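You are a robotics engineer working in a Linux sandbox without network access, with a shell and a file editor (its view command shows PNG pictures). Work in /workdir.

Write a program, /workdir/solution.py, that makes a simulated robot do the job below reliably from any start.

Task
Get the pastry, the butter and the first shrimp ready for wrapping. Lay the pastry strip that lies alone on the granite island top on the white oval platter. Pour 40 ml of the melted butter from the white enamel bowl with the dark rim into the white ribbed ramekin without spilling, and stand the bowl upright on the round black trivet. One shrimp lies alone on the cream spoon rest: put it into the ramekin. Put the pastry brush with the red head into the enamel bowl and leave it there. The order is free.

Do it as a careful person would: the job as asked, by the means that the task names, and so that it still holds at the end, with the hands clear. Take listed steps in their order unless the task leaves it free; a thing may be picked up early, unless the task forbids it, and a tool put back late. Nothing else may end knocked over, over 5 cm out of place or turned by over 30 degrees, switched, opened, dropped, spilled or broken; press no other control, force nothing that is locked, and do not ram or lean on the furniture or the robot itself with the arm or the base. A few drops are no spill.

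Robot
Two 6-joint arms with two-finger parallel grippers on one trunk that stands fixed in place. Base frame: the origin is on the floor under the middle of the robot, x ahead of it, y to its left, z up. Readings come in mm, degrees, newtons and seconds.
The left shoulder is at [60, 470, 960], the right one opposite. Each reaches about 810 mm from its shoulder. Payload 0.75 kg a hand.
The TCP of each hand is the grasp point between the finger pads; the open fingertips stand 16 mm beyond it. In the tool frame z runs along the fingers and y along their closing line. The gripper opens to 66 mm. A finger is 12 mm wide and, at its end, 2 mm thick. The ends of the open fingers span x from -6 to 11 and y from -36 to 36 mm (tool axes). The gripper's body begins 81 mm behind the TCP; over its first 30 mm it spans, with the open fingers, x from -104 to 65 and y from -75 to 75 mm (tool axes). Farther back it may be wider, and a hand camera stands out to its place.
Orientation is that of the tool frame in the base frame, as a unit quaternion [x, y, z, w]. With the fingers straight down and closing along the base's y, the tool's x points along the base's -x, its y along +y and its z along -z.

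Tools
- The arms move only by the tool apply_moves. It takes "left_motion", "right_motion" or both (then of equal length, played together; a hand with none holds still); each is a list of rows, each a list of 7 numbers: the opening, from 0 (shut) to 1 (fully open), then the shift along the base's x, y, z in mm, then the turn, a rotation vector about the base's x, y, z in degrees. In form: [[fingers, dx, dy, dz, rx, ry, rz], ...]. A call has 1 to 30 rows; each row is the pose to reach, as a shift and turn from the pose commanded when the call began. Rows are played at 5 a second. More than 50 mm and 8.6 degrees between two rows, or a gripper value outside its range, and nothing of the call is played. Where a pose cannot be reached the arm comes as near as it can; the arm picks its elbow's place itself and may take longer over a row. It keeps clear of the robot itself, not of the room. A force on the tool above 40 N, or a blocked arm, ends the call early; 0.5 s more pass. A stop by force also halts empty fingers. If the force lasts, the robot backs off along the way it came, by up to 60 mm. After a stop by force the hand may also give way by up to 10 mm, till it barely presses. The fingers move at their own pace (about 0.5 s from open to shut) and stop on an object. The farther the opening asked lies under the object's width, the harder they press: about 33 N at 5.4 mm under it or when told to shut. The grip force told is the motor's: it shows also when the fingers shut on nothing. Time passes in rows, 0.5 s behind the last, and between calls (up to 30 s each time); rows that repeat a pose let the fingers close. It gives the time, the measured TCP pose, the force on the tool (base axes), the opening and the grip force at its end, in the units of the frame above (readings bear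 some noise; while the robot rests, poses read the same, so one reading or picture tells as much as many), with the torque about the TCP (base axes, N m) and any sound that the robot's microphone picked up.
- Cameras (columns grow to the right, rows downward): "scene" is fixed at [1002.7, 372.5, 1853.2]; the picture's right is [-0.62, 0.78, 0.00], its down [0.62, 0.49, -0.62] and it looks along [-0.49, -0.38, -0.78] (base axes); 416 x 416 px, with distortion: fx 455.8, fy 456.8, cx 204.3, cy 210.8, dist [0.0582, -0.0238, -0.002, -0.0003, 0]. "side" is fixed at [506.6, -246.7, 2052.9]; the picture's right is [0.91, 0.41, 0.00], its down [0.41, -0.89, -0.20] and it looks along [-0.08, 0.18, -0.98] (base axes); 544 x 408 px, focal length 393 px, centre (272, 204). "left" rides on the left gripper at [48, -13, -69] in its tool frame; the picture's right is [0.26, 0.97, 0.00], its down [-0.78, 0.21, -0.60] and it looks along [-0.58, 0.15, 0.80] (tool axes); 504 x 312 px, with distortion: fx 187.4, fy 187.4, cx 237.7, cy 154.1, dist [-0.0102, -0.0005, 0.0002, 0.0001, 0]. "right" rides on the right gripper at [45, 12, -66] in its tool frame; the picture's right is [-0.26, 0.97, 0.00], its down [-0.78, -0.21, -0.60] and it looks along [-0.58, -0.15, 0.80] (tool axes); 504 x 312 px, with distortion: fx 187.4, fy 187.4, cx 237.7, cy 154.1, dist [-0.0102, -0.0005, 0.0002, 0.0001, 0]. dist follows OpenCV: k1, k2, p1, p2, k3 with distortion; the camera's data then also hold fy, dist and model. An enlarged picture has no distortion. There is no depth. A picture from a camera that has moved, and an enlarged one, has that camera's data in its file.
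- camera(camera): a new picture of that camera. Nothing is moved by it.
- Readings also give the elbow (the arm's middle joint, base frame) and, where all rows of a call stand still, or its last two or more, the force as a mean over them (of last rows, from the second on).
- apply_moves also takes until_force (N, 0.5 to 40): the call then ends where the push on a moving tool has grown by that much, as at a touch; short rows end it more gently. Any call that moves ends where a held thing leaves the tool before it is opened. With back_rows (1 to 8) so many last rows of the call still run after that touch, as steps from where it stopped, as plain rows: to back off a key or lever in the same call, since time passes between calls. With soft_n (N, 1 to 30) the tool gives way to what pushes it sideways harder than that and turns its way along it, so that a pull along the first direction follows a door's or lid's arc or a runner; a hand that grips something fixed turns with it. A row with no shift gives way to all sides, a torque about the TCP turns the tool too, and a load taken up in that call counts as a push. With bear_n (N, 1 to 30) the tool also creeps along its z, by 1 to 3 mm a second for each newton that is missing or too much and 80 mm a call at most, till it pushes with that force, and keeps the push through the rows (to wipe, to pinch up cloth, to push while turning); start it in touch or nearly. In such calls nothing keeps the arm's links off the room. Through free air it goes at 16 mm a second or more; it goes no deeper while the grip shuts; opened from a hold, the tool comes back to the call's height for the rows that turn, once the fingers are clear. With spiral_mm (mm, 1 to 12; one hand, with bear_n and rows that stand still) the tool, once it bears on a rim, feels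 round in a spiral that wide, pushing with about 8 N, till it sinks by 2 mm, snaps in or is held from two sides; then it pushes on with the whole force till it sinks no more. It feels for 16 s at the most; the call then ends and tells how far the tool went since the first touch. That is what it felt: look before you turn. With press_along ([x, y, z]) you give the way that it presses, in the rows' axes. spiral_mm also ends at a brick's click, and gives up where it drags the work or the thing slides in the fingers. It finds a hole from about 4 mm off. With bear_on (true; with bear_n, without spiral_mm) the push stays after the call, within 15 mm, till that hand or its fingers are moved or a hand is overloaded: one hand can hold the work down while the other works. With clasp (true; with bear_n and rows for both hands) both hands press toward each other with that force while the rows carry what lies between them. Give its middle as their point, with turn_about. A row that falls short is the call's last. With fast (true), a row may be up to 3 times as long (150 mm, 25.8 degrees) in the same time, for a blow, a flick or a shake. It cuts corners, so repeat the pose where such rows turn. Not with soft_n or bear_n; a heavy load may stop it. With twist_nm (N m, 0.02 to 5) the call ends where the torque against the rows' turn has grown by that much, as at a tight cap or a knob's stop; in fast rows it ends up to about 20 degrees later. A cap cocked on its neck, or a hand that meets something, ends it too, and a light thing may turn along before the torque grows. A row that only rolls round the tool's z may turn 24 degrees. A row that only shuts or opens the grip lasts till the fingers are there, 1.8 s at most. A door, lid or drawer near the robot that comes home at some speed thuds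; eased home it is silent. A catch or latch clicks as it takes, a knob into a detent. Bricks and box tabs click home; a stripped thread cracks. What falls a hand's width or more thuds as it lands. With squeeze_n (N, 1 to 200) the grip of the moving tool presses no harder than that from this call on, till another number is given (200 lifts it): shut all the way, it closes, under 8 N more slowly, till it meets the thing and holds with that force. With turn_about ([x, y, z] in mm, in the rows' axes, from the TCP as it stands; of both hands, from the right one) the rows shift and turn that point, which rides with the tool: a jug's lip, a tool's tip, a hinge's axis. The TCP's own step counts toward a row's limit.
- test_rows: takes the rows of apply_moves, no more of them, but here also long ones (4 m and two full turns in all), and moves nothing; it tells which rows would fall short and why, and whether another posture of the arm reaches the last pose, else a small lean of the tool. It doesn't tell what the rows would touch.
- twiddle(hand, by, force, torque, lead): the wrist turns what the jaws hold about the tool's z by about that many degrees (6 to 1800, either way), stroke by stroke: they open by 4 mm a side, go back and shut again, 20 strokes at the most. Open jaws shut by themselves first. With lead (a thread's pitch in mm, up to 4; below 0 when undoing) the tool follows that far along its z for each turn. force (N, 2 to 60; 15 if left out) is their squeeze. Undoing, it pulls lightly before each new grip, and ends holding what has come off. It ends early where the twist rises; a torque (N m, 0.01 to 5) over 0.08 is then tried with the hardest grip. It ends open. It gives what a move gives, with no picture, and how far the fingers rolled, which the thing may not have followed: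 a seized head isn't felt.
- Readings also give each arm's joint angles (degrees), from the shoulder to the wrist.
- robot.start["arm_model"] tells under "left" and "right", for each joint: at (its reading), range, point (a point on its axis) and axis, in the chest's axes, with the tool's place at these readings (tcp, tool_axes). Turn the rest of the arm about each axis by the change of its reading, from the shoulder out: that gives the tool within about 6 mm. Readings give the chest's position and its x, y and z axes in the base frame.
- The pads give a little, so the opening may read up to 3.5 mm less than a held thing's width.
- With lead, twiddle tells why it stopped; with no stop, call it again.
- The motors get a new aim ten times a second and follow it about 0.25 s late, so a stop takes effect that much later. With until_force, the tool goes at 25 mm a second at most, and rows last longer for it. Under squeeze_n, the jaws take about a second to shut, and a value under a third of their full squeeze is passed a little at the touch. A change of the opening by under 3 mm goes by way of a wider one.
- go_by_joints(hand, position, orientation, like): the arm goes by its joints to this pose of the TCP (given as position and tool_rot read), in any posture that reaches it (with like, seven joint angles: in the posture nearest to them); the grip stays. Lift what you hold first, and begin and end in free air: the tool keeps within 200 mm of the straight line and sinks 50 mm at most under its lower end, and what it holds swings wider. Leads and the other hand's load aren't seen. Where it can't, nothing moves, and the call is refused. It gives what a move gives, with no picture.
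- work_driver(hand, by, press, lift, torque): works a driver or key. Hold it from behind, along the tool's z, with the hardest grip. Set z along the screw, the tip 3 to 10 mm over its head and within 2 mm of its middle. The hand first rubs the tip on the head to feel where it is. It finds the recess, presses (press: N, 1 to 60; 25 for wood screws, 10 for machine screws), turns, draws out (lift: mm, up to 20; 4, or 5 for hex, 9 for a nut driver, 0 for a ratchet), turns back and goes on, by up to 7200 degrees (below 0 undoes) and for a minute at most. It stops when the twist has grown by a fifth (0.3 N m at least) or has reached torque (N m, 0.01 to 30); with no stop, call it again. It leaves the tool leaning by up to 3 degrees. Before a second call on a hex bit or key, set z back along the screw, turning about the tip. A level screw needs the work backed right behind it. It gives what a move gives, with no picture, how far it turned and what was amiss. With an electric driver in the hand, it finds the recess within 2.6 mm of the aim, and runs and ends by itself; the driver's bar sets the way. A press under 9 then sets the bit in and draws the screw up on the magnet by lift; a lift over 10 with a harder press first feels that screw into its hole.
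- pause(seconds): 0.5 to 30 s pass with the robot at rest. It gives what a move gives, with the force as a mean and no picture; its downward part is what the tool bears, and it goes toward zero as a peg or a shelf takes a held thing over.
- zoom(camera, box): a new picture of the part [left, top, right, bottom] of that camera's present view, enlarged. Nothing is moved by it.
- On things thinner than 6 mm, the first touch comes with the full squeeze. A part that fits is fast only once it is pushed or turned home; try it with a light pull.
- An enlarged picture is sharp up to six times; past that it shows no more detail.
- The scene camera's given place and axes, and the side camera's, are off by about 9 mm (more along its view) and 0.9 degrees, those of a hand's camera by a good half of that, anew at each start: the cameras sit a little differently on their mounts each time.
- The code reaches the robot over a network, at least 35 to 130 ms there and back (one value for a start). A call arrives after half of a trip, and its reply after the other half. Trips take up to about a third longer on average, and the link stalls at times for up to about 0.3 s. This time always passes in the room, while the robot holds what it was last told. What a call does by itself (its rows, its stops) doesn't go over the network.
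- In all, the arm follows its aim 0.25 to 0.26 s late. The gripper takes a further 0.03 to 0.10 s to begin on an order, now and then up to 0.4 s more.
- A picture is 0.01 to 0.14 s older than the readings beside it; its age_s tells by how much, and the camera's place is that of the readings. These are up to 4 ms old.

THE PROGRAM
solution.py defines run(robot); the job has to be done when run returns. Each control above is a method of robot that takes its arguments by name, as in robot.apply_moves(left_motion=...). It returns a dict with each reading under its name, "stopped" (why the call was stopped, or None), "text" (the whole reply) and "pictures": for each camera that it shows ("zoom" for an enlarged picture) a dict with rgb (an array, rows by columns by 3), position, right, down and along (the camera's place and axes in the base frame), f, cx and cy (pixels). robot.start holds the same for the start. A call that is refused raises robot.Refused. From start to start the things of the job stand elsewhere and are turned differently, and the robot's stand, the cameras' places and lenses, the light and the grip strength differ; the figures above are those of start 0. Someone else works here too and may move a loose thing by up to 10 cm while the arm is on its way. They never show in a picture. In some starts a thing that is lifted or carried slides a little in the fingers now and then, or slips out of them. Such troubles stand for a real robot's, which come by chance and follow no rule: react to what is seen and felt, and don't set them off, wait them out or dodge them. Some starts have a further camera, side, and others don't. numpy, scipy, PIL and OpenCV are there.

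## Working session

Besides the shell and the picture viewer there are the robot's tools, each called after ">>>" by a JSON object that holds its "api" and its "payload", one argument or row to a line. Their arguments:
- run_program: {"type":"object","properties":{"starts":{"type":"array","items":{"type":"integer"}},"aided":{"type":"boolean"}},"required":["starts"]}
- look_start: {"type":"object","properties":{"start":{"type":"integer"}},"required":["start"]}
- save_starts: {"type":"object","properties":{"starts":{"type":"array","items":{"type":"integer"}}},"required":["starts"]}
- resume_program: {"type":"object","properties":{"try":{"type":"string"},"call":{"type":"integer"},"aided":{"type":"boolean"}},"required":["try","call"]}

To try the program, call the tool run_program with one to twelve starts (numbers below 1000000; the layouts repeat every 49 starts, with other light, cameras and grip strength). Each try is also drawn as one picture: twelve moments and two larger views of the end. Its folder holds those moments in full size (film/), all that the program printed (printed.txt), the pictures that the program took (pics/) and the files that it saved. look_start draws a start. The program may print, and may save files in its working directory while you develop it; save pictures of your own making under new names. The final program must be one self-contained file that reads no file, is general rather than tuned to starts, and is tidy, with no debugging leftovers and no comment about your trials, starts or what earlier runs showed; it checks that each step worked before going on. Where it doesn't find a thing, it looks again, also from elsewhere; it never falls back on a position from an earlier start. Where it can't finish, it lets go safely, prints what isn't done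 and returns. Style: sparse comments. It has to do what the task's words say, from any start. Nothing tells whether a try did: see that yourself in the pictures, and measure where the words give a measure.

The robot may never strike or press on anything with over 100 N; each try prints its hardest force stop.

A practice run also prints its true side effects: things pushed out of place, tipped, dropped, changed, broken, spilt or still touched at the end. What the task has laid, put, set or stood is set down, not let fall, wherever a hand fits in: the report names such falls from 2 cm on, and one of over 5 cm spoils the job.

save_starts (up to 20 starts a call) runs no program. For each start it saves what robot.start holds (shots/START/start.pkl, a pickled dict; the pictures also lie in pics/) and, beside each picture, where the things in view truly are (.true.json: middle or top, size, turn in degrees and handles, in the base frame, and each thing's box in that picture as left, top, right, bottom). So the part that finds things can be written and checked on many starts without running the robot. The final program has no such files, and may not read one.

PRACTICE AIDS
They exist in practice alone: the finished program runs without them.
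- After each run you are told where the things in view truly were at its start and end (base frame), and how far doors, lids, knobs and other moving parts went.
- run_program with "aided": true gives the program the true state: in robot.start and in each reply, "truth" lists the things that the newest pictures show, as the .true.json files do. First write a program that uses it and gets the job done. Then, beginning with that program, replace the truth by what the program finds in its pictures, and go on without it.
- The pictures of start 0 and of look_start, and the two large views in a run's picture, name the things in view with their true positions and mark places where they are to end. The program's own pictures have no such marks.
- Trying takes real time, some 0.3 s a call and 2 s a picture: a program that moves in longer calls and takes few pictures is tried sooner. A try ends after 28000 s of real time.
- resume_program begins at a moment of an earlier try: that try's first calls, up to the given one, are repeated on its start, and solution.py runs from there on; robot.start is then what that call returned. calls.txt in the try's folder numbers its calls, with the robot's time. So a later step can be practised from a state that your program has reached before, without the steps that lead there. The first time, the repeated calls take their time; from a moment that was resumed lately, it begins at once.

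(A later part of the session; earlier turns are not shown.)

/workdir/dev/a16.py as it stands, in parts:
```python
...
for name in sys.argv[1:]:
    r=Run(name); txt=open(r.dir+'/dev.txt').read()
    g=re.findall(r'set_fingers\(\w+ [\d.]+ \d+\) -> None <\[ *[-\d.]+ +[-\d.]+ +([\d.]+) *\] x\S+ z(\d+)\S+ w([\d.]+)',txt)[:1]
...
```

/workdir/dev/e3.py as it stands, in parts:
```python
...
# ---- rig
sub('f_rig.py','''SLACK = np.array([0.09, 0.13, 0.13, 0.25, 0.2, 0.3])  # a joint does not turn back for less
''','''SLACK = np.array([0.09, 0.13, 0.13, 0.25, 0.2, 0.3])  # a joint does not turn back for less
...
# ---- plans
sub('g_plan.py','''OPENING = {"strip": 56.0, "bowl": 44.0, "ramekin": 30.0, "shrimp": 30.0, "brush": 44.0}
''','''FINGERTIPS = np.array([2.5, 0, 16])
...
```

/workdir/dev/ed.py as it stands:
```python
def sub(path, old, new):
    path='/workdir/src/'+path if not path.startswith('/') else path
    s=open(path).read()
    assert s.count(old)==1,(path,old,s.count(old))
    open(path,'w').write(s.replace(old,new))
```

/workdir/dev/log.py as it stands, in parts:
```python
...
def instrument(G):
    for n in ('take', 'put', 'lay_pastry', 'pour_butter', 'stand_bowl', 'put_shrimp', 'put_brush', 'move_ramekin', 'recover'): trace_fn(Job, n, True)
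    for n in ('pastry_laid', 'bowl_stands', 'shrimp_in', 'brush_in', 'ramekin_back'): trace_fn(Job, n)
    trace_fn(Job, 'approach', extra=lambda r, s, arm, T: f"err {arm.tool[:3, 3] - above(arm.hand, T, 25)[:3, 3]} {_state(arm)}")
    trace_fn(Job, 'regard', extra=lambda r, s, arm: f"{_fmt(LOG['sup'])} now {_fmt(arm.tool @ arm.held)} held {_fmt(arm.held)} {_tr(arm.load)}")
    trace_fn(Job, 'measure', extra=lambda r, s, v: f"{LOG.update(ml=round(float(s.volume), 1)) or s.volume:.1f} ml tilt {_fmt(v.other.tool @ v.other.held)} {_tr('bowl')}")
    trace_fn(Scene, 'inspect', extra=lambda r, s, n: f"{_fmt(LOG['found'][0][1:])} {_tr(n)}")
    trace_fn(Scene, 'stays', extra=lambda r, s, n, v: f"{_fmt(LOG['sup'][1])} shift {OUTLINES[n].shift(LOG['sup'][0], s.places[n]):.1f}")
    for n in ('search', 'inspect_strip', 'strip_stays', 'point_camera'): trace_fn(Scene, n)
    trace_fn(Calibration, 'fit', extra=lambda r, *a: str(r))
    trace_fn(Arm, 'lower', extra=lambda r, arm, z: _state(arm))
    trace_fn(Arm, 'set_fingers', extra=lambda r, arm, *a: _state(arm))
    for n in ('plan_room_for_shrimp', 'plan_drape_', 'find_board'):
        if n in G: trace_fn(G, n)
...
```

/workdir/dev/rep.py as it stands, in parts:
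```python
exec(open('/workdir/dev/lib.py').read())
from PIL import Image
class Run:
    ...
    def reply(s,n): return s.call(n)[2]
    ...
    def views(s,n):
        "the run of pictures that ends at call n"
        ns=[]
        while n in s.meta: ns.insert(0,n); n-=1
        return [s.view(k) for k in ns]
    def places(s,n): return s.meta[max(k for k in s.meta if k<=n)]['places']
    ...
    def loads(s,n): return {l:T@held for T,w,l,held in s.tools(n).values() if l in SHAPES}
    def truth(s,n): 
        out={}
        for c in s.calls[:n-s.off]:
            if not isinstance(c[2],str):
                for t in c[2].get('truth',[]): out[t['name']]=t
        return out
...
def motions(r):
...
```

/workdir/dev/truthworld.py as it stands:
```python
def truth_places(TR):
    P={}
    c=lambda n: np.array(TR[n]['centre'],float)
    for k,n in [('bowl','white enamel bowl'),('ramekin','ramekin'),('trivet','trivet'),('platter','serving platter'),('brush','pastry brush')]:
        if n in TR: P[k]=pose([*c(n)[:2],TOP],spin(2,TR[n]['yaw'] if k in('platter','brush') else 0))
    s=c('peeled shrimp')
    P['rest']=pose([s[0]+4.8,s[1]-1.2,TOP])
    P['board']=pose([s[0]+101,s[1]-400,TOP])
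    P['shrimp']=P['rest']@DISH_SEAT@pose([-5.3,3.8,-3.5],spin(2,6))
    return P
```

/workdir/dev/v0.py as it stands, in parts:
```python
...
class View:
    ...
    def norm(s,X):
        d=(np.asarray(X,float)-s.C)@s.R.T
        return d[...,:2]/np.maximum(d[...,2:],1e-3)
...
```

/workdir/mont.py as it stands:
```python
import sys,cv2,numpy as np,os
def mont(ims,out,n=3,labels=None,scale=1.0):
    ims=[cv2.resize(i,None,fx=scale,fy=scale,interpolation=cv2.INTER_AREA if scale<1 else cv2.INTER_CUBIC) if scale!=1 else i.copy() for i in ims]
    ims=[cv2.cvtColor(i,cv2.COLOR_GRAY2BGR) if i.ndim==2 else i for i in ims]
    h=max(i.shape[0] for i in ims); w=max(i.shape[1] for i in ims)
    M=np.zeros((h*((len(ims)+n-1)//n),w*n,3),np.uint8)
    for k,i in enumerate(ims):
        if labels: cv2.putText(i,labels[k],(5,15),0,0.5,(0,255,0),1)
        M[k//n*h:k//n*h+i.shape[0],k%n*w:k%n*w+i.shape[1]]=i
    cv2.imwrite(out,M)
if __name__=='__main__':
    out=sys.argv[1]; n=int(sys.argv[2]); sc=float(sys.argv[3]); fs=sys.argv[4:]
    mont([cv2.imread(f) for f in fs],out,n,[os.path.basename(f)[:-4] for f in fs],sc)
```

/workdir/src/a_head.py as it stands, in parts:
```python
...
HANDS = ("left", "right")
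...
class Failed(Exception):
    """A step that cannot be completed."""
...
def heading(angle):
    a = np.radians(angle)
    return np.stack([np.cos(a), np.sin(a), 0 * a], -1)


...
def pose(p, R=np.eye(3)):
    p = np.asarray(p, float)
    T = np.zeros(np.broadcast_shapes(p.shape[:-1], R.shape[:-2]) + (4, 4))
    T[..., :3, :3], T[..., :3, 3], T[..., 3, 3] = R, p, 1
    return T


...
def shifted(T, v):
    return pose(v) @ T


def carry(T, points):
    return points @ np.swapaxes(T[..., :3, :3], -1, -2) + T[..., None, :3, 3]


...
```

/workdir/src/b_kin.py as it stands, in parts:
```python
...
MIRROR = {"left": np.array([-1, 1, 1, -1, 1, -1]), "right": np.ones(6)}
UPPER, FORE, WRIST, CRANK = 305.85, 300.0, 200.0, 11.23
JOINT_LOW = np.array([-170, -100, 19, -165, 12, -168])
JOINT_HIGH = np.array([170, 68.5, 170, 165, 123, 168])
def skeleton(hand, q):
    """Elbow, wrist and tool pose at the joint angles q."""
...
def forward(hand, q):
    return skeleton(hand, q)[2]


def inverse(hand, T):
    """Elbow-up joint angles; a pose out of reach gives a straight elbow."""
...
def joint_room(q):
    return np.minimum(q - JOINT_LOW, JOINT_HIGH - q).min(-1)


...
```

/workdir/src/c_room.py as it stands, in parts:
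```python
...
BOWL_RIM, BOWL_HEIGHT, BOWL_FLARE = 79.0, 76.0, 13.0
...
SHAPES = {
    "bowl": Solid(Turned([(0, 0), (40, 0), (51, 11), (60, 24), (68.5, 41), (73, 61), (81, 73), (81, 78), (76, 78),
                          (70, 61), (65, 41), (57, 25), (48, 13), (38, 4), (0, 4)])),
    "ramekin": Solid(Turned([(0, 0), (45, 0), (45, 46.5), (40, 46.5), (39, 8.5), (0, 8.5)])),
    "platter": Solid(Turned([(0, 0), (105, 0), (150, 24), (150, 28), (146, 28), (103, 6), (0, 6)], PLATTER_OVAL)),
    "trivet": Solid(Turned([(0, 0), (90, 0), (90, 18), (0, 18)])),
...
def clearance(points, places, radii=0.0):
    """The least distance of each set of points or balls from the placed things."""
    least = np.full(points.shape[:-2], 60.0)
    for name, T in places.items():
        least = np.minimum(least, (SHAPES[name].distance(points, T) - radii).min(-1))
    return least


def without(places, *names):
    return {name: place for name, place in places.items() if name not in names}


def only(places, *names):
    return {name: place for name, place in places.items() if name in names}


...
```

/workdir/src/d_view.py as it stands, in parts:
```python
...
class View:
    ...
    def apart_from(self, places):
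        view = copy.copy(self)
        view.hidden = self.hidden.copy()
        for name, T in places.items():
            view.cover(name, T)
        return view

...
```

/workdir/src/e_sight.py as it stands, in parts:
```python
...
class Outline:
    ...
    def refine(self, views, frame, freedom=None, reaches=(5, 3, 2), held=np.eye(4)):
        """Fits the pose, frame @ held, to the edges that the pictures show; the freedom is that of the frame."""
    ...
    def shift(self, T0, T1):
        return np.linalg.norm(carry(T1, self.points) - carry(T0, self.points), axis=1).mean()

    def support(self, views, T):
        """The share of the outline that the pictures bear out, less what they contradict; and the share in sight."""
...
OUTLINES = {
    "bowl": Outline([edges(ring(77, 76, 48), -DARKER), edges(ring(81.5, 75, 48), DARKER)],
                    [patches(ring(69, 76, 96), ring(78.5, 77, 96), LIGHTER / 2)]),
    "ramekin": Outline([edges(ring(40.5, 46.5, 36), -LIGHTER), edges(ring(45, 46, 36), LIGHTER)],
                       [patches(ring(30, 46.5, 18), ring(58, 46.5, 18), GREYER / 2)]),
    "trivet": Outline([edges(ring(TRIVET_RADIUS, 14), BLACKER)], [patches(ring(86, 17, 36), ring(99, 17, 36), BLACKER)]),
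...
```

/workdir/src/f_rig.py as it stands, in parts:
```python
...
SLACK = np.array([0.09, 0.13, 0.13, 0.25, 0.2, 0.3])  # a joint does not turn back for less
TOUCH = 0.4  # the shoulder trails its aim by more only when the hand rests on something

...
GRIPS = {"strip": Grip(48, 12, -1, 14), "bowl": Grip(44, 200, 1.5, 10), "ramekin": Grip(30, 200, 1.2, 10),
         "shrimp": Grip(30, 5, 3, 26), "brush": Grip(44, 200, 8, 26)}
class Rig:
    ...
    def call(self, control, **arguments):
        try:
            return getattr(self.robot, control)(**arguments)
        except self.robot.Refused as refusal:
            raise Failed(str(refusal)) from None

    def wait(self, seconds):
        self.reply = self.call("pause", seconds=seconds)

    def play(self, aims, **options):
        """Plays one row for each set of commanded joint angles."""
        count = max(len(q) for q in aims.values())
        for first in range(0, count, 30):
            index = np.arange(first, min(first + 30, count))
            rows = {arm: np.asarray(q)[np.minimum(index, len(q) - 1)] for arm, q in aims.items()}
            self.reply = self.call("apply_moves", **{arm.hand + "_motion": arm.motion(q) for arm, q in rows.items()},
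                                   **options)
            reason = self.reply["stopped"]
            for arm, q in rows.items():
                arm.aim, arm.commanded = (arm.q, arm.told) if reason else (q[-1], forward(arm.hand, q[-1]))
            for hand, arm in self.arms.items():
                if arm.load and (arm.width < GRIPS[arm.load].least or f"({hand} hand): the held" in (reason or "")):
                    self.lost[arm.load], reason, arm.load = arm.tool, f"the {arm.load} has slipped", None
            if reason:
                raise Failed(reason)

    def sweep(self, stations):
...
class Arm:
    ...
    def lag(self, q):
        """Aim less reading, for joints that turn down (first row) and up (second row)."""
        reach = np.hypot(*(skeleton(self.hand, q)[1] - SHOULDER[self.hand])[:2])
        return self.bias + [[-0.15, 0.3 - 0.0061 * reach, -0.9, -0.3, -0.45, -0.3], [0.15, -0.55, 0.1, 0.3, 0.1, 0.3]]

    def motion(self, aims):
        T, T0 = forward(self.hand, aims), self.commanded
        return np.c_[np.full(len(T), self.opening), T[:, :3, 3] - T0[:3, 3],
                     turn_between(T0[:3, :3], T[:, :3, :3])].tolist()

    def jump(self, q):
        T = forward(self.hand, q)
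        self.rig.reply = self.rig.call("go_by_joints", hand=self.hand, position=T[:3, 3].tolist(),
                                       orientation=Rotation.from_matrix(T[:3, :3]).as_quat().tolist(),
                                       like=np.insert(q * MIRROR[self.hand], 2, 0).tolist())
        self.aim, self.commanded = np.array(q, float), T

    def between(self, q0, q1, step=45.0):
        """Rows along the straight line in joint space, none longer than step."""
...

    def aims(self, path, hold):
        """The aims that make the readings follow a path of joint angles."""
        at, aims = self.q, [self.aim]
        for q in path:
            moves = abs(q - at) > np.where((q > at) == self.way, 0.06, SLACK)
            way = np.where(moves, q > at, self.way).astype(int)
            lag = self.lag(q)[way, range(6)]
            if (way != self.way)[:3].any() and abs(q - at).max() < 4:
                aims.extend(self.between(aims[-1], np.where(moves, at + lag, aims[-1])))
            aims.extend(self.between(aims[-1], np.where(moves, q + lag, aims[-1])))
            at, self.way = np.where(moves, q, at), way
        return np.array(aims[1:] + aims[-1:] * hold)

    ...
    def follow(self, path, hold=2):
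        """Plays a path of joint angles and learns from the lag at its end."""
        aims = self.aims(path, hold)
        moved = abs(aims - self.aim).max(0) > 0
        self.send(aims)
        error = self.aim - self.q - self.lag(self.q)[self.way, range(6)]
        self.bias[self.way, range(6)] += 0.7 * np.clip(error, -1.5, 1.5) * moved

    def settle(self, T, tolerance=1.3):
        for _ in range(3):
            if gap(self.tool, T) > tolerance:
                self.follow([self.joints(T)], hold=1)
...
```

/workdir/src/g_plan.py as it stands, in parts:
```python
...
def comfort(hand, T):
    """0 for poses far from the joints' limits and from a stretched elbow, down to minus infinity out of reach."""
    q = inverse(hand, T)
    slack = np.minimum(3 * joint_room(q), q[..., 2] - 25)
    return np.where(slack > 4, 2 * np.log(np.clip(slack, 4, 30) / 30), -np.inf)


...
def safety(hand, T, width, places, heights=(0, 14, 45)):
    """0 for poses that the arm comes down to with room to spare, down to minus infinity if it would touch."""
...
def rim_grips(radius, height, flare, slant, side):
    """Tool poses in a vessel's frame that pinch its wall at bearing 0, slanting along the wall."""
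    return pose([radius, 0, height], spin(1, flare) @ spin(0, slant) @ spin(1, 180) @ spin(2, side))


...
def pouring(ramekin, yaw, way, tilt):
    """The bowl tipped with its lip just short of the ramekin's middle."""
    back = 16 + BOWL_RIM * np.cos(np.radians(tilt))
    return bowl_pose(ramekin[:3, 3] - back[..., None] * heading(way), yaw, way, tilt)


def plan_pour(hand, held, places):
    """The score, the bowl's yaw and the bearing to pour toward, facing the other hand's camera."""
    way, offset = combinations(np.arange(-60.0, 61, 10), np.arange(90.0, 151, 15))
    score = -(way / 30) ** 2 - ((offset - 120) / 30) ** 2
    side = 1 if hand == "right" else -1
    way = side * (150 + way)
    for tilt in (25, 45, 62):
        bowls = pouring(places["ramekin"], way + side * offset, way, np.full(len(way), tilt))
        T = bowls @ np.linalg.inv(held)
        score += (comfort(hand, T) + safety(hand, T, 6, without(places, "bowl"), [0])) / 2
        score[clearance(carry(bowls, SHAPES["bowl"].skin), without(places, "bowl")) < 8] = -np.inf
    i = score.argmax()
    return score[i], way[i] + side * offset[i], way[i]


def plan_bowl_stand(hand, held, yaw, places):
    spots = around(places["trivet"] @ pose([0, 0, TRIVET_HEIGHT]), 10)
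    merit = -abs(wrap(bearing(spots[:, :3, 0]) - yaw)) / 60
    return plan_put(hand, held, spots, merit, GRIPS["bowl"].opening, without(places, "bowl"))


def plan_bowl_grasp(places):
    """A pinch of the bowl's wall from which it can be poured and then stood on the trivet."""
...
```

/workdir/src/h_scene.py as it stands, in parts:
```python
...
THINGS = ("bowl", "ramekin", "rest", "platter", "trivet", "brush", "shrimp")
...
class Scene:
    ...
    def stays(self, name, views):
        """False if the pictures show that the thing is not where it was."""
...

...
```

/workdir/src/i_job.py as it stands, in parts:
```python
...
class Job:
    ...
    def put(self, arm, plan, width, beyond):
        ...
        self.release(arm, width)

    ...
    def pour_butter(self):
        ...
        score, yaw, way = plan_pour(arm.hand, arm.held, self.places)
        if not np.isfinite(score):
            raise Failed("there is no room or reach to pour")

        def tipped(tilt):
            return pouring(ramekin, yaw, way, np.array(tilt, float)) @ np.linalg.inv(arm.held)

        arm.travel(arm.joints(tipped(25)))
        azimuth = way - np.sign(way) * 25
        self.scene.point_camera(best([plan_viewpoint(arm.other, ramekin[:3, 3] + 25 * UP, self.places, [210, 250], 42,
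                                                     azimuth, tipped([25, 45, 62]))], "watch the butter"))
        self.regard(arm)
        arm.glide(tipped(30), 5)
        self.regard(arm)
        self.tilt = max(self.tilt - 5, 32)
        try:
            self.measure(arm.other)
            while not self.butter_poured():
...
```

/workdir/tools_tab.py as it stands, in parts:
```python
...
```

```bash
cd /workdir/dev; cat > /tmp/e.py <<'EOF'
import sys; sys.path.insert(0,'/workdir/dev')
from ed import sub
sub('f_rig.py','''    def wait(self, seconds):
        self.reply = self.call("pause", seconds=seconds)
''','''    def act(self, control, goals, **arguments):
        """A call that takes time and brings arms to new aims. A stop leaves both hands commanded to where they are."""
        self.reply = self.call(control, **arguments)
        reason = self.reply["stopped"]
        for arm, q in goals.items():
            arm.aim, arm.commanded = q, forward(arm.hand, q)
        for arm in self.arms.values() if reason else ():
            arm.aim, arm.commanded = arm.q, arm.told
        for hand, arm in self.arms.items():
            if arm.load and (arm.width < GRIPS[arm.load].least or f"({hand} hand): the held" in (reason or "")):
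                self.lost[arm.load], reason, arm.load = arm.tool, f"the {arm.load} has slipped", None
        if reason:
            raise Failed(reason)

    def wait(self, seconds):
        self.act("pause", {}, seconds=seconds)
''')
sub('f_rig.py','''            self.reply = self.call("apply_moves", **{arm.hand + "_motion": arm.motion(q) for arm, q in rows.items()},
                                   **options)
            reason = self.reply["stopped"]
            for arm, q in rows.items():
                arm.aim, arm.commanded = (arm.q, arm.told) if reason else (q[-1], forward(arm.hand, q[-1]))
            for hand, arm in self.arms.items():
                if arm.load and (arm.width < GRIPS[arm.load].least or f"({hand} hand): the held" in (reason or "")):
                    self.lost[arm.load], reason, arm.load = arm.tool, f"the {arm.load} has slipped", None
            if reason:
                raise Failed(reason)
''','''            self.act("apply_moves", {arm: q[-1] for arm, q in rows.items()},
                     **{arm.hand + "_motion": arm.motion(q) for arm, q in rows.items()}, **options)
''')
sub('f_rig.py','''        self.rig.reply = self.rig.call("go_by_joints", hand=self.hand, position=T[:3, 3].tolist(),
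                                       orientation=Rotation.from_matrix(T[:3, :3]).as_quat().tolist(),
                                       like=np.insert(q * MIRROR[self.hand], 2, 0).tolist())
        self.aim, self.commanded = np.array(q, float), T
''','''        self.rig.act("go_by_joints", {self: q}, hand=self.hand, position=T[:3, 3].tolist(),
                     orientation=Rotation.from_matrix(T[:3, :3]).as_quat().tolist(),
                     like=np.insert(q * MIRROR[self.hand], 2, 0).tolist())
''')
sub('f_rig.py','''    def aims(self, path, hold):
        """The aims that make the readings follow a path of joint angles."""
        at, aims = self.q, [self.aim]
        for q in path:
            moves = abs(q - at) > np.where((q > at) == self.way, 0.06, SLACK)
            way = np.where(moves, q > at, self.way).astype(int)
''','''    def in_turn(self, path):
        """Where a stretched arm's shoulder and elbow would turn against each other, the lifting one goes first."""
        line = np.r_[[self.q], path]
        opposed = (np.diff(line[:, 1]) * np.diff(line[:, 2]) < 0) & (np.minimum(line[:-1, 2], line[1:, 2]) < STRETCHED)
        if not opposed.any():
            return path
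        first, last = np.flatnonzero(opposed)[[0, -1]] + [0, 1]
        corners = line[[first, last]]
        R = forward(self.hand, corners)[:, :3, :3]
        corners[:, 1:3] = line[first:last + 1, 1:3].min(0)
        corners = inverse(self.hand, pose(skeleton(self.hand, corners)[1] + WRIST * R[..., 2], R))
        stops = [line[first], *np.clip(corners, JOINT_LOW, JOINT_HIGH), line[last]]
        legs = [self.between(a, b, 12 if self.load else 30) for a, b in zip(stops, stops[1:])]
        return np.concatenate([path[:first], *legs, path[last:]])

    def aims(self, path, hold):
        """The aims that make the readings follow a path of joint angles."""
        at, aims = self.q, [self.aim]
        for q in self.in_turn(np.array(path)):
            moves = abs(q - at) > np.where((q > at) == self.way, 0.06, SLACK)
            way = np.where(moves, q > at, self.way).astype(int)
            if q[2] < STRETCHED and moves[1:3].any():
                way[1:3], moves[1:3] = way[1 + (abs(q - at) * moves)[1:3].argmax()], True
                q[1:3] = (np.maximum if way[1] else np.minimum)(q, at)[1:3]
''')
sub('f_rig.py','''        error = self.aim - self.q - self.lag(self.q)[self.way, range(6)]
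        self.bias[self.way, range(6)] += 0.7 * np.clip(error, -1.5, 1.5) * moved
''','''        error = self.aim - self.q - self.lag(self.q)[self.way, range(6)]
        if abs(error).max() > 4.5:
            self.jump(self.q + self.lag(self.q)[0])
            raise Failed("the arm has not followed its aim")
        self.bias[self.way, range(6)] += 0.7 * np.clip(error, -1.5, 1.5) * moved
''')
sub('f_rig.py','''TOUCH = 0.4  #''','''STRETCHED = 50.0  # with the elbow straighter than this, the joints' friction can read as a blow
TOUCH = 0.4  #''')
sub('g_plan.py','''        score += (comfort(hand, T) + safety(hand, T, 6, without(places, "bowl"), [0])) / 2
''','''        score += (comfort(hand, T) + safety(hand, T, 6, without(places, "bowl"), [0])) / 2
        score -= np.maximum(STRETCHED + 4 - inverse(hand, T)[:, 2], 0) / 3
''')
sub('i_job.py','''        azimuth = way - np.sign(way) * 25
''','''        azimuth = np.sign(way) * np.clip(abs(way) - 25, 105, 130)
''')
EOF
python3 /tmp/e.py
cat > a17.py <<'EOF'
exec(open('/workdir/dev/rep.py').read())
# lag errors and forces at the ends of calls
E=[]
for name in sys.argv[1:]:
    r=Run(name)
    for m in motions(r):
        if not m['rp']['stopped']: E.append(np.r_[m['aims'][-1]-m['q'], m['q'][2], np.linalg.norm(m['rp'][m['hand']+'_ft_force'])])
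E=np.array(E); print(len(E)); print(np.percentile(E[:,:6],[0,0.2,1,50,99,99.8,100],axis=0))
for lo in range(25,100,5):
    k=(E[:,6]>=lo)&(E[:,6]<lo+5)
    if k.any(): print(lo,k.sum(),np.percentile(E[k,7],[50,95,100]))
EOF
python3 a17.py 013_start{2,5,6,11,17,24,38,3,10}
cat > p9.py <<'EOF'
from lib import *
from tools_tab import truth
exec(open('truthworld.py').read())
for s in map(int,sys.argv[1:]):
    TR=truth(s); P=truth_places(TR); rm=P['ramekin'][:3,3]
    p=plan_bowl_grasp(P); held=np.linalg.inv(p.pose)@p.place; sc,yaw,way=plan_pour(p.hand,held,P); st=plan_bowl_stand(p.hand,held,yaw,P)
    Ts=pouring(P['ramekin'],yaw,way,np.array([25.,45,62]))@np.linalg.inv(held)
    print(s,rm[:2],p.hand,round(p.score,1),'grasp q',inverse(p.hand,p.pose).round(),'pour',round(sc,1),yaw,way,inverse(p.hand,Ts)[:,2].round(),'stand',inverse(p.hand,st.pose).round())
EOF
python3 p9.py 0 20 6 25 5 17 3 1 11 24 4
```

```text
2707
[[-0.7  -3.76 -2.69 -1.22 -1.4  -1.54]
 [-0.5  -3.6  -1.86 -1.13 -0.94 -1.08]
 [-0.37 -3.45 -1.5  -0.84 -0.77 -0.63]
 [ 0.02 -0.43 -0.39  0.   -0.    0.05]
 [ 0.4   0.49  0.64  0.67  0.59  0.98]
 [ 0.52  0.6   0.95  0.92  0.84  1.15]
 [ 0.7   0.82  1.33  1.15  1.2   1.32]]
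25 8 [20.37 25.61 26.13]
30 6 [13.6  31.29 33.16]
35 5 [ 5.73 29.37 33.57]
40 114 [18.03 31.06 36.59]
45 197 [15.14 30.76 35.78]
50 299 [14.95 27.97 32.59]
55 575 [16.27 27.39 31.35]
60 275 [16.92 27.2  30.92]
65 156 [18.82 26.18 29.1 ]
70 216 [12.16 23.97 27.26]
75 95 [16.89 23.14 26.17]
80 116 [10.29 20.82 22.22]
85 136 [14.07 19.56 21.72]
90 231 [11.79 17.57 20.64]
95 101 [10.13 17.66 18.5 ]
0 [600.   0.] right -9.7 grasp q [  21.   29.   74.  -18.   37. -133.] pour -8.4 260.0 140.0 [37. 50. 56.] stand [ 55.   8. 102. -43.  48. -87.]
20 [600.   0.] right -9.7 grasp q [  30.   28.   76.  -26.   40. -120.] pour -8.4 260.0 140.0 [37. 50. 56.] stand [ 52.   5. 107. -43.  45. -89.]
6 [600. -50.] right -1.4 grasp q [  26.   17.   93.  -26.   32. -122.] pour -0.1 260.0 140.0 [55. 66. 71.] stand [ 50.   1. 111. -43.  44. -89.]
25 [600. -50.] right -1.4 grasp q [  23.   25.   81.  -21.   36. -129.] pour -0.1 260.0 140.0 [55. 66. 71.] stand [  25.  -14.  128.  -28.   29. -120.]
5 [550.   0.] right -1.3 grasp q [  31.   14.   98.  -22.   29. -129.] pour 0.0 270.0 150.0 [57. 68. 75.] stand [ 62.  12.  97. -41.  47. -91.]
17 [550.   0.] right -1.3 grasp q [  29.   19.   90.  -18.   31. -135.] pour 0.0 270.0 150.0 [57. 68. 75.] stand [ 55.   1. 112. -41.  40. -94.]
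3 [550. -50.] right -1.1 grasp q [  25.   13.   93.   -6.   46. -140.] pour -0.1 260.0 140.0 [55. 67. 73.] stand [  50.   -1.  108.  -20.   50. -107.]
1 [500.   0.] right -1.0 grasp q [  31.   11.   97.   -3.   44. -144.] pour -0.0 270.0 150.0 [55. 68. 76.] stand [  60.    5.  101.  -20.   52. -107.]
11 [ 550. -100.] right -1.1 grasp q [ 8. 21. 82. 11. 51.  5.] pour 0.0 270.0 150.0 [63. 79. 88.] stand [ 30. -11. 120.  -3.  43.  35.]
24 [450. -50.] right -1.0 grasp q [  21.   13.   95.    3.   45. -158.] pour 0.0 270.0 150.0 [80. 90. 96.] stand [  53.  -18.  127.  -17.   47. -116.]
4 [ 500. -100.] right -1.1 grasp q [  19.    3.  108.    1.   41. -154.] pour 0.0 270.0 150.0 [78. 90. 98.] stand [  28.  -25.  132.   -1.   45. -149.]
```

```bash
cd /workdir/dev; cat > p10.py <<'EOF'
from lib import *
from tools_tab import truth
exec(open('truthworld.py').read())
s=int(sys.argv[1]); TR=truth(s); P=truth_places(TR)
print({k:v[:3,3].round() for k,v in P.items()})
for hand in HANDS:
  for slant in (40,25,10):
    side=1 if hand=='right' else -1
    grip = rim_grips(73.4, 60.4, BOWL_FLARE, slant * side, -90); held=np.linalg.inv(grip)
    print(hand,slant)
    for way in range(80,171,15):
        o=''
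        for off in range(90,181,15):
            b=pouring(P['ramekin'],side*(way+off),side*way,np.array([25.,45,62])); T=b@grip
            q=inverse(hand,T); sf=safety(hand,T,6,without(P,'bowl'),[0]).min(); c=clearance(carry(b,SHAPES['bowl'].skin),without(P,'bowl')).min()
            o+=f' | {q[:,2].min():3.0f} j{joint_room(q).min():3.0f} s{max(sf,-9):2.0f} c{c:2.0f}'
        print(way,o)
EOF
python3 p10.py 0
```

```text
{'bowl': array([ 661., -208.,  914.]), 'ramekin': array([600.,   0., 914.]), 'trivet': array([425., -72., 914.]), 'platter': array([610., 250., 914.]), 'brush': array([ 589., -378.,  914.]), 'rest': array([689.,  32., 914.]), 'board': array([ 785., -367.,  914.]), 'shrimp': array([685.,  36., 933.])}
left 40
80  |  11 j-20 s-9 c16 |  11 j-12 s-9 c16 |  11 j -8 s 0 c16 |  11 j -8 s 0 c16 |  11 j -8 s 0 c16 |  11 j -8 s 0 c16 |  11 j -8 s 0 c16
95  |  11 j -8 s-9 c16 |  11 j -8 s-9 c16 |  11 j -8 s 0 c16 |  11 j -8 s 0 c16 |  11 j -8 s 0 c16 |  11 j -8 s 0 c16 |  11 j -8 s 0 c16
110  |  11 j -8 s-9 c16 |  11 j -8 s-2 c16 |  11 j -8 s 0 c16 |  11 j -8 s 0 c16 |  11 j -8 s 0 c16 |  11 j -8 s 0 c16 |  11 j-11 s 0 c16
125  |  11 j -8 s-9 c16 |  11 j -8 s-0 c16 |  32 j 13 s 0 c16 |  39 j 20 s 0 c16 |  33 j 14 s 0 c16 |  11 j -8 s 0 c16 |  11 j -8 s 0 c16
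140  |  11 j -8 s-9 c16 |  27 j  8 s-0 c16 |  37 j 18 s 0 c16 |  32 j 13 s 0 c16 |  11 j -8 s 0 c16 |  11 j-10 s 0 c16 |  11 j -8 s 0 c16
155  |  11 j -8 s-9 c16 |  32 j 13 s-9 c16 |  29 j 10 s-1 c16 |  11 j -8 s 0 c16 |  11 j -8 s 0 c16 |  11 j -8 s 0 c16 |  11 j -8 s 0 c16
170  |  24 j  5 s-9 c16 |  22 j  3 s-9 c16 |  11 j -8 s-0 c16 |  11 j -8 s 0 c16 |  11 j -8 s 0 c16 |  11 j -8 s 0 c16 |  11 j -8 s 0 c16
left 25
80  |  11 j-19 s-9 c16 |  11 j-14 s-0 c16 |  11 j -9 s 0 c16 |  11 j -8 s 0 c16 |  11 j -8 s 0 c16 |  11 j -8 s 0 c16 |  11 j -8 s 0 c16
95  |  11 j -8 s-9 c16 |  11 j -8 s 0 c16 |  11 j -8 s 0 c16 |  11 j -8 s 0 c16 |  11 j -8 s 0 c16 |  11 j -8 s 0 c16 |  11 j -8 s 0 c16
110  |  11 j -8 s-3 c16 |  11 j -8 s 0 c16 |  11 j -8 s 0 c16 |  11 j -8 s 0 c16 |  11 j -8 s 0 c16 |  11 j -8 s 0 c16 |  11 j-11 s 0 c16
125  |  11 j -8 s-0 c16 |  11 j -8 s 0 c16 |  11 j -8 s 0 c16 |  11 j -8 s 0 c16 |  11 j -8 s 0 c16 |  11 j -8 s 0 c16 |  11 j -8 s 0 c16
140  |  11 j -8 s-0 c16 |  11 j -8 s 0 c16 |  11 j -8 s 0 c16 |  11 j -8 s 0 c16 |  11 j -8 s 0 c16 |  11 j -8 s 0 c16 |  11 j -8 s 0 c16
155  |  11 j -8 s-0 c16 |  11 j -8 s 0 c16 |  11 j -8 s 0 c16 |  11 j -8 s 0 c16 |  11 j-10 s 0 c16 |  11 j -8 s 0 c16 |  11 j -8 s 0 c16
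170  |  11 j -8 s-0 c16 |  11 j -8 s-0 c16 |  11 j -8 s 0 c16 |  11 j -8 s 0 c16 |  11 j -8 s 0 c16 |  11 j -8 s 0 c16 |  11 j -8 s 0 c16
left 10
80  |  11 j-18 s-0 c16 |  11 j-16 s 0 c16 |  11 j-14 s 0 c16 |  11 j-13 s 0 c16 |  11 j-12 s 0 c16 |  11 j-12 s 0 c16 |  11 j-12 s 0 c16
95  |  11 j -8 s-0 c16 |  11 j -8 s 0 c16 |  11 j -8 s 0 c16 |  11 j -8 s 0 c16 |  11 j -8 s 0 c16 |  11 j -8 s 0 c16 |  11 j -8 s 0 c16
110  |  11 j -8 s 0 c16 |  11 j -8 s 0 c16 |  11 j -8 s 0 c16 |  11 j -8 s 0 c16 |  11 j -8 s 0 c16 |  11 j -8 s 0 c16 |  11 j-11 s 0 c16
125  |  11 j -8 s 0 c16 |  11 j -8 s 0 c16 |  11 j -8 s 0 c16 |  11 j -8 s 0 c16 |  11 j -8 s 0 c16 |  11 j -8 s 0 c16 |  11 j -8 s 0 c16
140  |  11 j -8 s 0 c16 |  11 j -8 s 0 c16 |  11 j -8 s 0 c16 |  11 j -8 s 0 c16 |  11 j -8 s 0 c16 |  11 j -8 s 0 c16 |  11 j -8 s 0 c16
155  |  11 j -8 s 0 c16 |  11 j -8 s 0 c16 |  11 j -8 s 0 c16 |  11 j -8 s 0 c16 |  11 j-10 s 0 c16 |  11 j -8 s 0 c16 |  11 j -8 s 0 c16
170  |  11 j -8 s 0 c16 |  11 j -8 s 0 c16 |  11 j -8 s 0 c16 |  11 j-12 s 0 c16 |  11 j -8 s 0 c16 |  11 j -8 s 0 c16 |  11 j -8 s 0 c16
right 40
80  |  11 j-20 s 0 c16 |  11 j-12 s 0 c16 |  11 j -8 s 0 c16 |  11 j -8 s 0 c16 |  11 j -8 s 0 c16 |  11 j -8 s 0 c16 |  11 j -8 s 0 c16
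95  |  11 j -8 s 0 c16 |  11 j -8 s 0 c16 |  11 j -8 s 0 c16 |  11 j -8 s 0 c16 |  11 j -8 s 0 c16 |  11 j -8 s 0 c16 |  11 j -8 s 0 c16
110  |  11 j -8 s 0 c16 |  11 j -8 s 0 c16 |  11 j -8 s 0 c16 |  11 j -8 s 0 c16 |  11 j -8 s 0 c16 |  11 j -8 s 0 c16 |  11 j -8 s 0 c16
125  |  11 j -8 s 0 c16 |  11 j -8 s 0 c16 |  32 j 13 s 0 c16 |  39 j 20 s 0 c16 |  33 j 14 s 0 c16 |  11 j -8 s 0 c16 |  11 j -8 s 0 c16
140  |  11 j -8 s-0 c16 |  27 j  8 s 0 c16 |  37 j 18 s 0 c16 |  32 j 13 s 0 c16 |  11 j -8 s 0 c16 |  11 j -8 s 0 c16 |  11 j -8 s 0 c16
155  |  11 j -8 s-0 c16 |  32 j 13 s 0 c16 |  29 j 10 s 0 c16 |  11 j -8 s 0 c16 |  11 j -8 s 0 c16 |  11 j -8 s 0 c16 |  11 j -8 s 0 c16
170  |  24 j  5 s-0 c16 |  22 j  3 s 0 c16 |  11 j -8 s 0 c16 |  11 j -8 s 0 c16 |  11 j -8 s 0 c16 |  11 j -8 s 0 c16 |  11 j -8 s 0 c16
right 25
80  |  11 j-19 s 0 c16 |  11 j-14 s 0 c16 |  11 j -9 s 0 c16 |  11 j -8 s 0 c16 |  11 j -8 s 0 c16 |  11 j -8 s 0 c16 |  11 j -8 s 0 c16
95  |  11 j -8 s 0 c16 |  11 j -8 s 0 c16 |  11 j -8 s 0 c16 |  11 j -8 s 0 c16 |  11 j -8 s 0 c16 |  11 j -8 s 0 c16 |  11 j -8 s 0 c16
110  |  11 j -8 s 0 c16 |  11 j -8 s 0 c16 |  11 j -8 s 0 c16 |  11 j -8 s 0 c16 |  11 j -8 s 0 c16 |  11 j -8 s 0 c16 |  11 j -8 s 0 c16
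125  |  11 j -8 s 0 c16 |  11 j -8 s 0 c16 |  11 j -8 s 0 c16 |  11 j -8 s 0 c16 |  11 j -8 s 0 c16 |  11 j -8 s 0 c16 |  11 j -8 s 0 c16
140  |  11 j -8 s 0 c16 |  11 j -8 s 0 c16 |  11 j -8 s 0 c16 |  11 j -8 s 0 c16 |  11 j -8 s 0 c16 |  11 j -8 s 0 c16 |  11 j -8 s 0 c16
155  |  11 j -8 s 0 c16 |  11 j -8 s 0 c16 |  11 j -8 s 0 c16 |  11 j -8 s 0 c16 |  11 j -8 s 0 c16 |  11 j -8 s 0 c16 |  11 j -8 s 0 c16
170  |  11 j -8 s 0 c16 |  11 j -8 s 0 c16 |  11 j -8 s 0 c16 |  11 j -8 s 0 c16 |  11 j -8 s 0 c16 |  11 j -8 s 0 c16 |  11 j -8 s 0 c16
right 10
80  |  11 j-18 s 0 c16 |  11 j-16 s 0 c16 |  11 j-14 s 0 c16 |  11 j-13 s 0 c16 |  11 j-12 s 0 c16 |  11 j-12 s 0 c16 |  11 j-12 s 0 c16
95  |  11 j -8 s 0 c16 |  11 j -8 s 0 c16 |  11 j -8 s 0 c16 |  11 j -8 s 0 c16 |  11 j -8 s 0 c16 |  11 j -8 s 0 c16 |  11 j -8 s 0 c16
110  |  11 j -8 s 0 c16 |  11 j -8 s 0 c16 |  11 j -8 s 0 c16 |  11 j -8 s 0 c16 |  11 j -8 s 0 c16 |  11 j -8 s 0 c16 |  11 j -8 s 0 c16
125  |  11 j -8 s 0 c16 |  11 j -8 s 0 c16 |  11 j -8 s 0 c16 |  11 j -8 s 0 c16 |  11 j -8 s 0 c16 |  11 j -8 s 0 c16 |  11 j -8 s 0 c16
140  |  11 j -8 s 0 c16 |  11 j -8 s 0 c16 |  11 j -8 s 0 c16 |  11 j -8 s 0 c16 |  11 j -8 s 0 c16 |  11 j -8 s 0 c16 |  11 j -8 s 0 c16
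155  |  11 j -8 s 0 c16 |  11 j -8 s 0 c16 |  11 j -8 s 0 c16 |  11 j -8 s 0 c16 |  11 j -8 s 0 c16 |  11 j -8 s 0 c16 |  11 j -8 s 0 c16
170  |  11 j -8 s 0 c16 |  11 j -8 s 0 c16 |  11 j -8 s 0 c16 |  11 j -8 s 0 c16 |  11 j -8 s 0 c16 |  11 j -8 s 0 c16 |  11 j -8 s 0 c16
```

```bash
cd /workdir/dev; grep -h "stays(" ../runs/013_start{1,2,3,5,6,10,11,17,24,38}/dev.txt | awk '{ if ($0 ~ /-> False/) print }' | cut -c1-150 | head -40; grep -h "stays(" ../runs/013_start2/dev.txt | head -5
cat > a18.py <<'EOF'
exec(open('/workdir/dev/rep.py').read())
import re
rows=[]; rng=np.random.default_rng(0)
for name in sys.argv[1:]:
    r=Run(name); txt=open(r.dir+'/dev.txt').read()
    for m in re.finditer(r'\[ *(\d+) [^\]]*\] +stays\((\w+) views:(\S+)\) -> (\w+)',txt):
        n,thing=int(m.group(1)),m.group(2)
        if m.group(3).count(',')>5 or m.group(3).count(',')==0: continue
        if thing=='brush' and 'put(' in txt[:m.start()].split('put_brush')[-1] and 'put_brush' in txt[:m.start()]: continue
        P=r.places(n)
        if thing not in P: continue
        V=r.views(n); taller=only(P,*THINGS[:THINGS.index(thing)]) if thing in('trivet','brush') else {}
        V=[v.apart_from({**taller,**r.loads(n)}) for v in V]; o=OUTLINES[thing]
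        for d in (0,8,15,30):
            place=shifted(P[thing],d*heading(rng.uniform(0,360)))
            T=o.refine(V,place); s1,seen=o.support(V,T); s0,_=o.support(V,place)
            rows.append((name,n,thing,d,s0,s1,seen,o.shift(place,T),m.group(4)))
pickle.dump(rows,open('/tmp/stays.pkl','wb'))
EOF
time python3 a18.py 013_start{1,2,3,5,6,10,11,17,24,38}
```

```text
[137 170.1]      strip_stays(views:sc,ri,le,si) -> False  
[170 209.4]      strip_stays(views:sc,ri,le,si) -> False  
[211 255.5]      strip_stays(views:sc,ri,le,si) -> False  
[244 296.5]      strip_stays(views:sc,ri,le,si) -> False  
[283 342.5]      strip_stays(views:sc,ri,le,si) -> False  
[142 176.3]      strip_stays(views:sc,ri,le,si) -> False  
[387 433.2]      stays(shrimp views:sc,ri,le,si) -> False (0.60, 0.97) shift 12.3 
[439 504.9]      stays(shrimp views:sc,le,si) -> False (0.84, 1.00) shift 5.7 
[381 412.6]      stays(platter views:sc,ri,le,si) -> False (0.47, 0.53) shift 5.4 
[434 475.3]      stays(platter views:sc,ri,le,si) -> False (0.46, 0.51) shift 5.1 
[176 193.4]      stays(brush views:sc,ri,le,si) -> False (0.82, 0.91) shift 5.4 
[226 249.1]      stays(brush views:sc,ri,le,si) -> False (0.57, 0.64) shift 5.8 
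[275 303.8]      stays(brush views:sc,ri,le,si) -> False (0.62, 0.66) shift 6.2 
[618 719.4]      stays(brush views:sc,ri,le,si) -> False (0.02, 1.00) shift 7.1 
[639 738.8]    stays(brush views:sc,sc,sc,sc,sc,sc,si,si,si,si,si,si,le,ri) -> False (0.02, 1.00) shift 2.6 
[ 74  90.8]      stays(ramekin views:sc,ri,le,si) -> True (0.98, 1.00) shift 0.1 
[ 74  90.8]      stays(platter views:sc,ri,le,si) -> True (0.80, 0.81) shift 1.3 
[ 74  90.8]      strip_stays(views:sc,ri,le,si) -> True  
[ 80  95.8]      stays(ramekin views:sc,ri,le,si) -> True (0.96, 0.99) shift 0.1 
[ 80  95.8]      stays(platter views:sc,ri,le,si) -> True (0.75, 0.75) shift 1.0 
real	0m44.895s
user	0m43.309s
sys	0m0.778s
```

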